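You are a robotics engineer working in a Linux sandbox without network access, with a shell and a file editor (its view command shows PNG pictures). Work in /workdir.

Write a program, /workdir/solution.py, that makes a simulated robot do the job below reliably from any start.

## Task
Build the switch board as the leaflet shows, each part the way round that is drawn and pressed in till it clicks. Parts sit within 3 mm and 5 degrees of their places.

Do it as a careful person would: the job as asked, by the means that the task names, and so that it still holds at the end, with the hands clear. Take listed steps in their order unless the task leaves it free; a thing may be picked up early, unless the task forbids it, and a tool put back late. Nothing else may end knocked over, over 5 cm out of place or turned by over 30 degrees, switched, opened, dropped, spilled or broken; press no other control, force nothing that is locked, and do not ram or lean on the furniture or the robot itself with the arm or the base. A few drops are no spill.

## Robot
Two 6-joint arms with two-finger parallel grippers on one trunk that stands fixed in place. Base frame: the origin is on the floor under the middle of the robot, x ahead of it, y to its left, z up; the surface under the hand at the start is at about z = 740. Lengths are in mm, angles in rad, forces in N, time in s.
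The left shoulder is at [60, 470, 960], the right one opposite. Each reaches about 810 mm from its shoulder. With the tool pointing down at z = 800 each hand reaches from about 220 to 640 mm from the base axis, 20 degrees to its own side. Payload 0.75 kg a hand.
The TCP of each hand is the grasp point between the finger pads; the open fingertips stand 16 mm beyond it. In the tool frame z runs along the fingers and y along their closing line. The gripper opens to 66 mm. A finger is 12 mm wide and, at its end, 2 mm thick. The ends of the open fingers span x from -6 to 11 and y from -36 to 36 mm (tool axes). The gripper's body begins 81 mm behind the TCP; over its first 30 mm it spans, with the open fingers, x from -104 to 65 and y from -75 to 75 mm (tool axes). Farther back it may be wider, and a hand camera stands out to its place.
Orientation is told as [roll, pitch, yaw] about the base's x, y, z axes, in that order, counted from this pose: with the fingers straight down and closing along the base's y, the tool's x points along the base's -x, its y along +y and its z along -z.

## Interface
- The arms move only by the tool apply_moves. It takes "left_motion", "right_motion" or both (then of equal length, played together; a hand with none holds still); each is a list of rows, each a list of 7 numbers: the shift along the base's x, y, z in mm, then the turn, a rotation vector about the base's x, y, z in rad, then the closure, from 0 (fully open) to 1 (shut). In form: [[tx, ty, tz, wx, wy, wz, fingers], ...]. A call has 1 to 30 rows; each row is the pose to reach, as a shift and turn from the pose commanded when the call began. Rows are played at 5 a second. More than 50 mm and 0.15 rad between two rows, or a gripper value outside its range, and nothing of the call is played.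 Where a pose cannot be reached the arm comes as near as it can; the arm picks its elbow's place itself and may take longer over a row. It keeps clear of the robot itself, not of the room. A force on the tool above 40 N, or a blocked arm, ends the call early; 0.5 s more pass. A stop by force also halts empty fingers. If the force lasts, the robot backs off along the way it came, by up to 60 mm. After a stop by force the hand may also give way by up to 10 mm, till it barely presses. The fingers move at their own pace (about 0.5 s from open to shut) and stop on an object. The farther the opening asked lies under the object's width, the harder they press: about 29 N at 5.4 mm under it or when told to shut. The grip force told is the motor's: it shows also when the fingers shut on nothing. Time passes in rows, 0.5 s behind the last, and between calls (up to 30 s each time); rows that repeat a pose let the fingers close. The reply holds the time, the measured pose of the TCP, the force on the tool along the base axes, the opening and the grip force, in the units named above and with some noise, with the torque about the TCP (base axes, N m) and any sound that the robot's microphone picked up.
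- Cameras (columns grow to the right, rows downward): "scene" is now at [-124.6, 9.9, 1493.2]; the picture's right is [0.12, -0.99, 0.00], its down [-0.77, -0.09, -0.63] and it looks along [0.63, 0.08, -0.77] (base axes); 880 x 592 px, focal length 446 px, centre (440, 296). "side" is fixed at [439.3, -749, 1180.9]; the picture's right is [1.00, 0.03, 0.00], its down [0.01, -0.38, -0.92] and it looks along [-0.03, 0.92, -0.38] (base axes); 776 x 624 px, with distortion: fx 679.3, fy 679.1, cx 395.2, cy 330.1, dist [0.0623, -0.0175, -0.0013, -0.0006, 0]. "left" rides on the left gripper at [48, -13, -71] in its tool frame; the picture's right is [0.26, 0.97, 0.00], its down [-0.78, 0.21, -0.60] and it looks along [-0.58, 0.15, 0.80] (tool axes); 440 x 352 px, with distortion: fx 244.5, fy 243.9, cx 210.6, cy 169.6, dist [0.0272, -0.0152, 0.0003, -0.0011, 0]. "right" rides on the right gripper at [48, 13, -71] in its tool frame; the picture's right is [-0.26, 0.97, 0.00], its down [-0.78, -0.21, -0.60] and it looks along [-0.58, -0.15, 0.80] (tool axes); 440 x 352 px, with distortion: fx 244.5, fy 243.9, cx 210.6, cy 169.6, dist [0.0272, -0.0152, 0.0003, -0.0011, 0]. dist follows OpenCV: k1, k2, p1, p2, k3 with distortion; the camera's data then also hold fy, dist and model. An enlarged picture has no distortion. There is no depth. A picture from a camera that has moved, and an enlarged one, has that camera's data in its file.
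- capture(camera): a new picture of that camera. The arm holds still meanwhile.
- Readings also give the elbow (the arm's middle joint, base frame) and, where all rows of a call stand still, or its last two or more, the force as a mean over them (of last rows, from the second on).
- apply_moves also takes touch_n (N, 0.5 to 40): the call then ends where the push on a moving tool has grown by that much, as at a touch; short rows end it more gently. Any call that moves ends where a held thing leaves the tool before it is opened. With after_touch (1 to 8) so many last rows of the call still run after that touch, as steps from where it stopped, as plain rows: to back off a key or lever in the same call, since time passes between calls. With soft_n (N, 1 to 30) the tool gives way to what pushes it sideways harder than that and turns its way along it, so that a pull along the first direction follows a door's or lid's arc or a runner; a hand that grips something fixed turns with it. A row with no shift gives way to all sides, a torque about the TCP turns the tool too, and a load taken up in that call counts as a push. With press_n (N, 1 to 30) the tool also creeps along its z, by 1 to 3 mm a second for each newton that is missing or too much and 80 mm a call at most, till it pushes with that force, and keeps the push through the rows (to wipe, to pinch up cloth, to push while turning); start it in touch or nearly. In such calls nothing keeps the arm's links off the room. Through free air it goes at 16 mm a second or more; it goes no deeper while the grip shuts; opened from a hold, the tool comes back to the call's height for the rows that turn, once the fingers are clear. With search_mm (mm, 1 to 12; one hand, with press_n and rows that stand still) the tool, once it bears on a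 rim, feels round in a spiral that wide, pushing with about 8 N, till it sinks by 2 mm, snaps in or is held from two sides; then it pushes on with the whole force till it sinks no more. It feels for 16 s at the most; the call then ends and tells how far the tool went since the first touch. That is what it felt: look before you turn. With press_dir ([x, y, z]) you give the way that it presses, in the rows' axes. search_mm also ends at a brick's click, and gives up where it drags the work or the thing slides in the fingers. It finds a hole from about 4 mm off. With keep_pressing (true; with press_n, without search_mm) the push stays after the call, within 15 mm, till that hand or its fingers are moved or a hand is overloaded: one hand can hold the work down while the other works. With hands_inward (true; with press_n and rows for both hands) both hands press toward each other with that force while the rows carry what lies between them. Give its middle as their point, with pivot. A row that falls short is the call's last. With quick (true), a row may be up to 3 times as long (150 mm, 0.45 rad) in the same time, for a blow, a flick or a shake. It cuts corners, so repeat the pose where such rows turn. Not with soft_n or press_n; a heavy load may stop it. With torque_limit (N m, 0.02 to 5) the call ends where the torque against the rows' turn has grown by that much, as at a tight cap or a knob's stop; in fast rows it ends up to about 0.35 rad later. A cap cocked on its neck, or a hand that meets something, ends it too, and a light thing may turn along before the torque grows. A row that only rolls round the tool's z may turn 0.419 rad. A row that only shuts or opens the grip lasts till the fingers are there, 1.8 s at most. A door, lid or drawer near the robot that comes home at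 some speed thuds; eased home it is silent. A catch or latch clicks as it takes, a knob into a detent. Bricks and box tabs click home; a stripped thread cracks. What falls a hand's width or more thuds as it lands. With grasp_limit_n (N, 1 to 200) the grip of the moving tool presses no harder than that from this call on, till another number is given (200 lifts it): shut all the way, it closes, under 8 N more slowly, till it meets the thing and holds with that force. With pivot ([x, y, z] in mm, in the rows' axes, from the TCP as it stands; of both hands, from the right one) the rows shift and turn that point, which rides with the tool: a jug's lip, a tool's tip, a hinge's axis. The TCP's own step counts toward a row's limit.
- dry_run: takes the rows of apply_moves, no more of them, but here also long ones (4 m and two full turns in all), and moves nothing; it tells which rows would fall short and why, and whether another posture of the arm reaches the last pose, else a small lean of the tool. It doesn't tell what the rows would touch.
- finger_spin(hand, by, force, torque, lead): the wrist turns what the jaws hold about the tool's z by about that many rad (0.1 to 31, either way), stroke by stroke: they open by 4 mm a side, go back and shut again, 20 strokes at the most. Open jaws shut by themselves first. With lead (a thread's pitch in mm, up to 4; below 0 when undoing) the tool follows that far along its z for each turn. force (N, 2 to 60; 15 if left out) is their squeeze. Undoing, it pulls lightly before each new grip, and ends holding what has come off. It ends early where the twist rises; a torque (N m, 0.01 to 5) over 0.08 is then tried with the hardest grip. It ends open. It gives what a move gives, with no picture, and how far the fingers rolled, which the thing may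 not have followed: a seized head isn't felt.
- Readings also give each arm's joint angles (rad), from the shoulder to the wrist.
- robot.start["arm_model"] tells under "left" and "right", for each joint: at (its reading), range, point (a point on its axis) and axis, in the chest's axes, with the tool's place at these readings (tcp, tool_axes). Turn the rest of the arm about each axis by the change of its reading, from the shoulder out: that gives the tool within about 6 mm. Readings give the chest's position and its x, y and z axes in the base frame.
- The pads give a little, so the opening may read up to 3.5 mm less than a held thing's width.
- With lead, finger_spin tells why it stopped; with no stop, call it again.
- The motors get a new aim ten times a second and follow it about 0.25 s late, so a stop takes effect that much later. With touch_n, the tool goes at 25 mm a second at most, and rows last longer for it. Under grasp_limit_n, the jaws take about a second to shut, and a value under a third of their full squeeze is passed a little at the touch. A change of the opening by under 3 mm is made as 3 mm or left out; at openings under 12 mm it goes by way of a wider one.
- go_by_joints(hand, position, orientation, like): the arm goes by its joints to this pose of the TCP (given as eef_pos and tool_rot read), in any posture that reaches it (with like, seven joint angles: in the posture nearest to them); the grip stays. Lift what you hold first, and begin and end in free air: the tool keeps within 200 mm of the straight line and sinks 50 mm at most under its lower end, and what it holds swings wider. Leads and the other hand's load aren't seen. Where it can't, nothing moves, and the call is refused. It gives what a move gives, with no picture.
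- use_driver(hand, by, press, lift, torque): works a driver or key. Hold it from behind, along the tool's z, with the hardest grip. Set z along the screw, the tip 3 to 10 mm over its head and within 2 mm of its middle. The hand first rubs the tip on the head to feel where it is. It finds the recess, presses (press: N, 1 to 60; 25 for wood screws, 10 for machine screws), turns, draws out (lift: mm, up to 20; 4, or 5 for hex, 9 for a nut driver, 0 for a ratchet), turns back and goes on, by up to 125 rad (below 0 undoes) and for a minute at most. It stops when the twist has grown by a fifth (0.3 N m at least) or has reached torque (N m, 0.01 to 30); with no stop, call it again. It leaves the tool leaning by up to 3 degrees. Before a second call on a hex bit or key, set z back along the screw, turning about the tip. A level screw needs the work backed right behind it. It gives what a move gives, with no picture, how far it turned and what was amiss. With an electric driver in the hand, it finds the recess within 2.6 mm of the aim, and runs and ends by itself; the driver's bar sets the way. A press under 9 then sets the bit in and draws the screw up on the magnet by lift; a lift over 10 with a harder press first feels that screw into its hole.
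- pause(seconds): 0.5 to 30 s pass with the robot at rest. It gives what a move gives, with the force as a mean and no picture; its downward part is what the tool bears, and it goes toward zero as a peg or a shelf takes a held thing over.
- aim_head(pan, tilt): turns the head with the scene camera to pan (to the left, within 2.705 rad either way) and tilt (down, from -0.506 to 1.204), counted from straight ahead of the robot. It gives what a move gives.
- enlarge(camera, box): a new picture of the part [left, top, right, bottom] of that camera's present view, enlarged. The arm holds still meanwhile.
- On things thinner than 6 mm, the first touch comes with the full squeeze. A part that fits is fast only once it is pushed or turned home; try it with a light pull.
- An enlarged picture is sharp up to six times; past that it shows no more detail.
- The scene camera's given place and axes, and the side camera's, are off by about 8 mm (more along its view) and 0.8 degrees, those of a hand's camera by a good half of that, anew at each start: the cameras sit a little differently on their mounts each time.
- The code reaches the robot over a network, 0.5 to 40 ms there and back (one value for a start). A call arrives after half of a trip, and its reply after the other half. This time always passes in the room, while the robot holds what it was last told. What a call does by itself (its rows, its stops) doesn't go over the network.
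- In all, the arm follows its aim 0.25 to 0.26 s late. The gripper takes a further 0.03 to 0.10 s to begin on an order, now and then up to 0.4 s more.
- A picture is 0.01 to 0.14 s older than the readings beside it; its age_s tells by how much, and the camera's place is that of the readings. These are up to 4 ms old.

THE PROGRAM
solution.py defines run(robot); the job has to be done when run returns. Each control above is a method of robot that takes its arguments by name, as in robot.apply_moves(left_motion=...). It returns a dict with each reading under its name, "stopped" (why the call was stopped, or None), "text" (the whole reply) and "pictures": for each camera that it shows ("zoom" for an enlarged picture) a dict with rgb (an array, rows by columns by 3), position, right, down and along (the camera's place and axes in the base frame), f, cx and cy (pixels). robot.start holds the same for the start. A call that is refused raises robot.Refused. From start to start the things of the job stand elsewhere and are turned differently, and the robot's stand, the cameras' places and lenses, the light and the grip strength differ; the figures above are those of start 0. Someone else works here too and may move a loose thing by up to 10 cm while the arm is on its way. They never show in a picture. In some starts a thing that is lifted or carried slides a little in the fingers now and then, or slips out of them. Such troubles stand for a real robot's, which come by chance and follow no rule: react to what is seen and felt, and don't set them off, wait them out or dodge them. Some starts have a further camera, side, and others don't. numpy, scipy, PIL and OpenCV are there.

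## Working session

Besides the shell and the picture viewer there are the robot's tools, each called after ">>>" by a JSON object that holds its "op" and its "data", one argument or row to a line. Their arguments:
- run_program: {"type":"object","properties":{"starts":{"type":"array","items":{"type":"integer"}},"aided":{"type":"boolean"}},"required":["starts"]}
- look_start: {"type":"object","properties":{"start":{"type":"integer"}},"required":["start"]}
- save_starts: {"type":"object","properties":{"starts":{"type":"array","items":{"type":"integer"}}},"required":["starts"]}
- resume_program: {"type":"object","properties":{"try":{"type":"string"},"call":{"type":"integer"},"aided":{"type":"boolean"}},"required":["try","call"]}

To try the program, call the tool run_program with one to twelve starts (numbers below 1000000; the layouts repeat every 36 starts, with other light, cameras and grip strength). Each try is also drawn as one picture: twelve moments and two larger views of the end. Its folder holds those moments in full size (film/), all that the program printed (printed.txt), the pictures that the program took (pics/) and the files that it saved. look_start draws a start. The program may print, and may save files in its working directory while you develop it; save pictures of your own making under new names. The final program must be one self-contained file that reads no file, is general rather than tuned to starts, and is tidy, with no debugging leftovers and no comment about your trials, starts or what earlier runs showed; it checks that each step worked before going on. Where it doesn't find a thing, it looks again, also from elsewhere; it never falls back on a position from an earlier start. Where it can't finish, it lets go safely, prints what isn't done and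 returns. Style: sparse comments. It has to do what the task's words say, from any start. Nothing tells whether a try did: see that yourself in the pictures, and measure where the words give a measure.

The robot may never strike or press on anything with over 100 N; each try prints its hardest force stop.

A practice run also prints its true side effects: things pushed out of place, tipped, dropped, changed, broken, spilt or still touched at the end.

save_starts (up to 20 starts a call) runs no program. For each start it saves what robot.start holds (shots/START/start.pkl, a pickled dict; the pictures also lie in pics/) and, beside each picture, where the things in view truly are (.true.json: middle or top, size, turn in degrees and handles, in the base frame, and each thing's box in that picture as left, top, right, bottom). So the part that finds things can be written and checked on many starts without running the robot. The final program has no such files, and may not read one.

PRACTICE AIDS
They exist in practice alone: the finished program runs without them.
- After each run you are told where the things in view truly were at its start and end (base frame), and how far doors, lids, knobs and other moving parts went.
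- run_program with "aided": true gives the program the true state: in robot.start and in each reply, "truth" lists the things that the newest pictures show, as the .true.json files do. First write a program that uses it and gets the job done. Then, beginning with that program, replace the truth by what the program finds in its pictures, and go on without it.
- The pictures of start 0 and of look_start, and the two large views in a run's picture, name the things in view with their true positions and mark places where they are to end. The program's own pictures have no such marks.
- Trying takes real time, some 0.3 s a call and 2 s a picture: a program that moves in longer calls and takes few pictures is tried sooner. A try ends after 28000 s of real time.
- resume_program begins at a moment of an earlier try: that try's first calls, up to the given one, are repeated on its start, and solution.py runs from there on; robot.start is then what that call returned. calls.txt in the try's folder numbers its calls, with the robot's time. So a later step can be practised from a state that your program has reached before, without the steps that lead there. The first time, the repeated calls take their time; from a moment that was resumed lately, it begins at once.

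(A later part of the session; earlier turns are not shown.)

View /workdir/tmp/ends041.png

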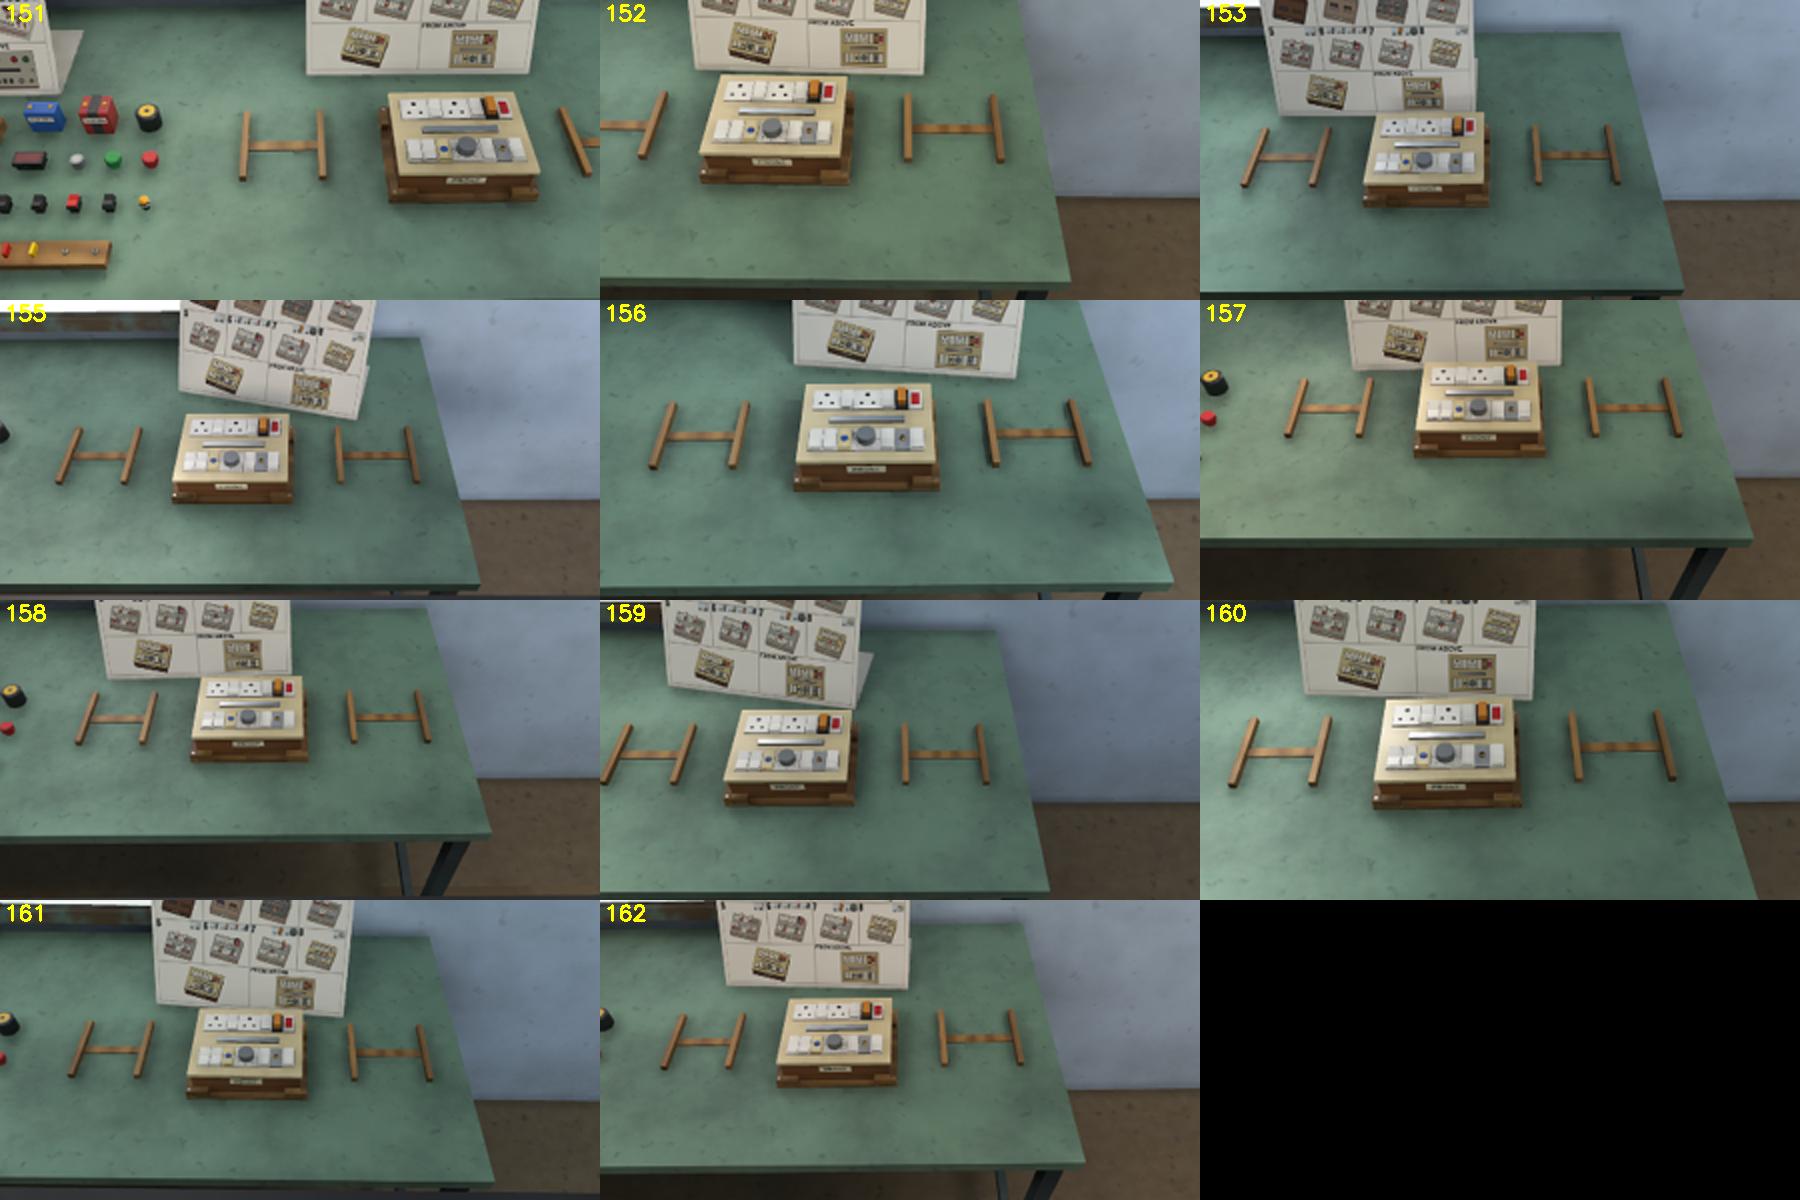

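View /workdir/tmp/lasts041.png

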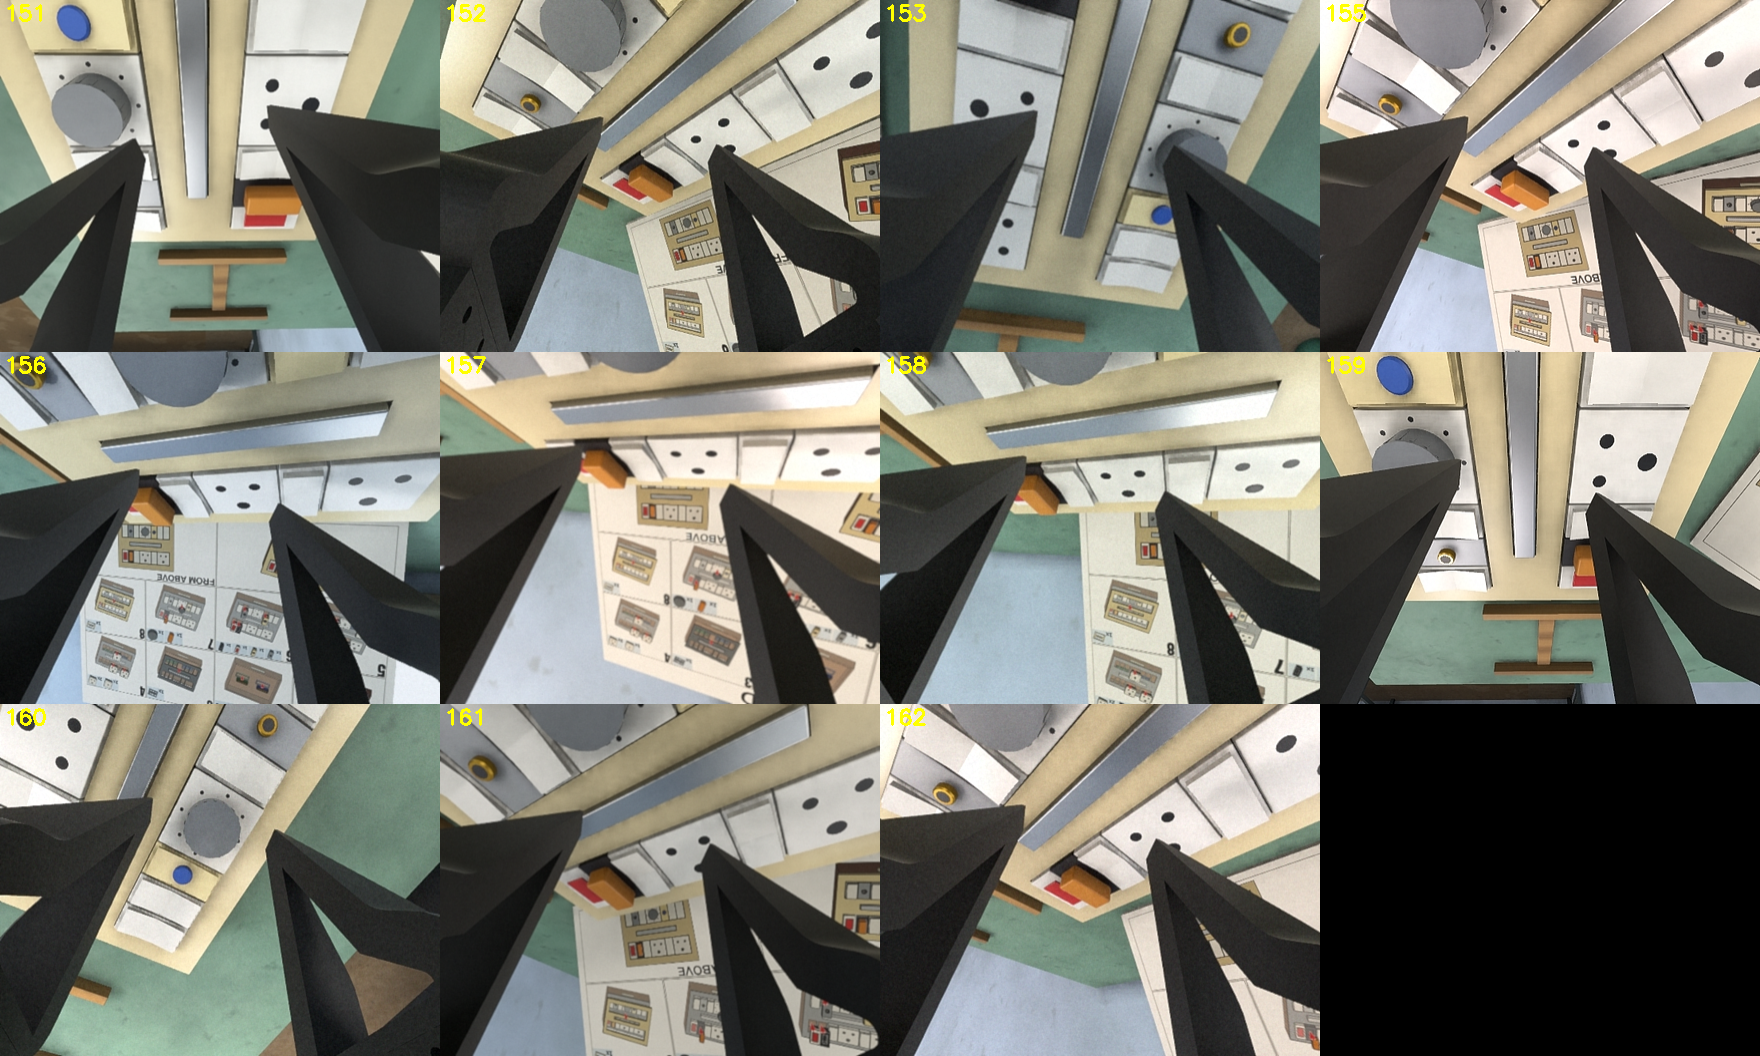

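```bash
cd /workdir && for s in 151 154 162; do cmp solution.py runs/041_start$s/solution.py && echo "same as $s"; done; grep -n "^import\|^from" solution.py; grep -c "DEV\|open(" solution.py; python3 -m py_compile solution.py && echo compiles
```

```text
same as 151
same as 154
same as 162
8:import collections
9:import copy
10:import functools
11:import itertools
13:import cv2
14:import numpy as np
15:from scipy.optimize import linear_sum_assignment
16:from scipy.spatial import ConvexHull
17:from scipy.spatial.transform import Rotation
0
compiles
```

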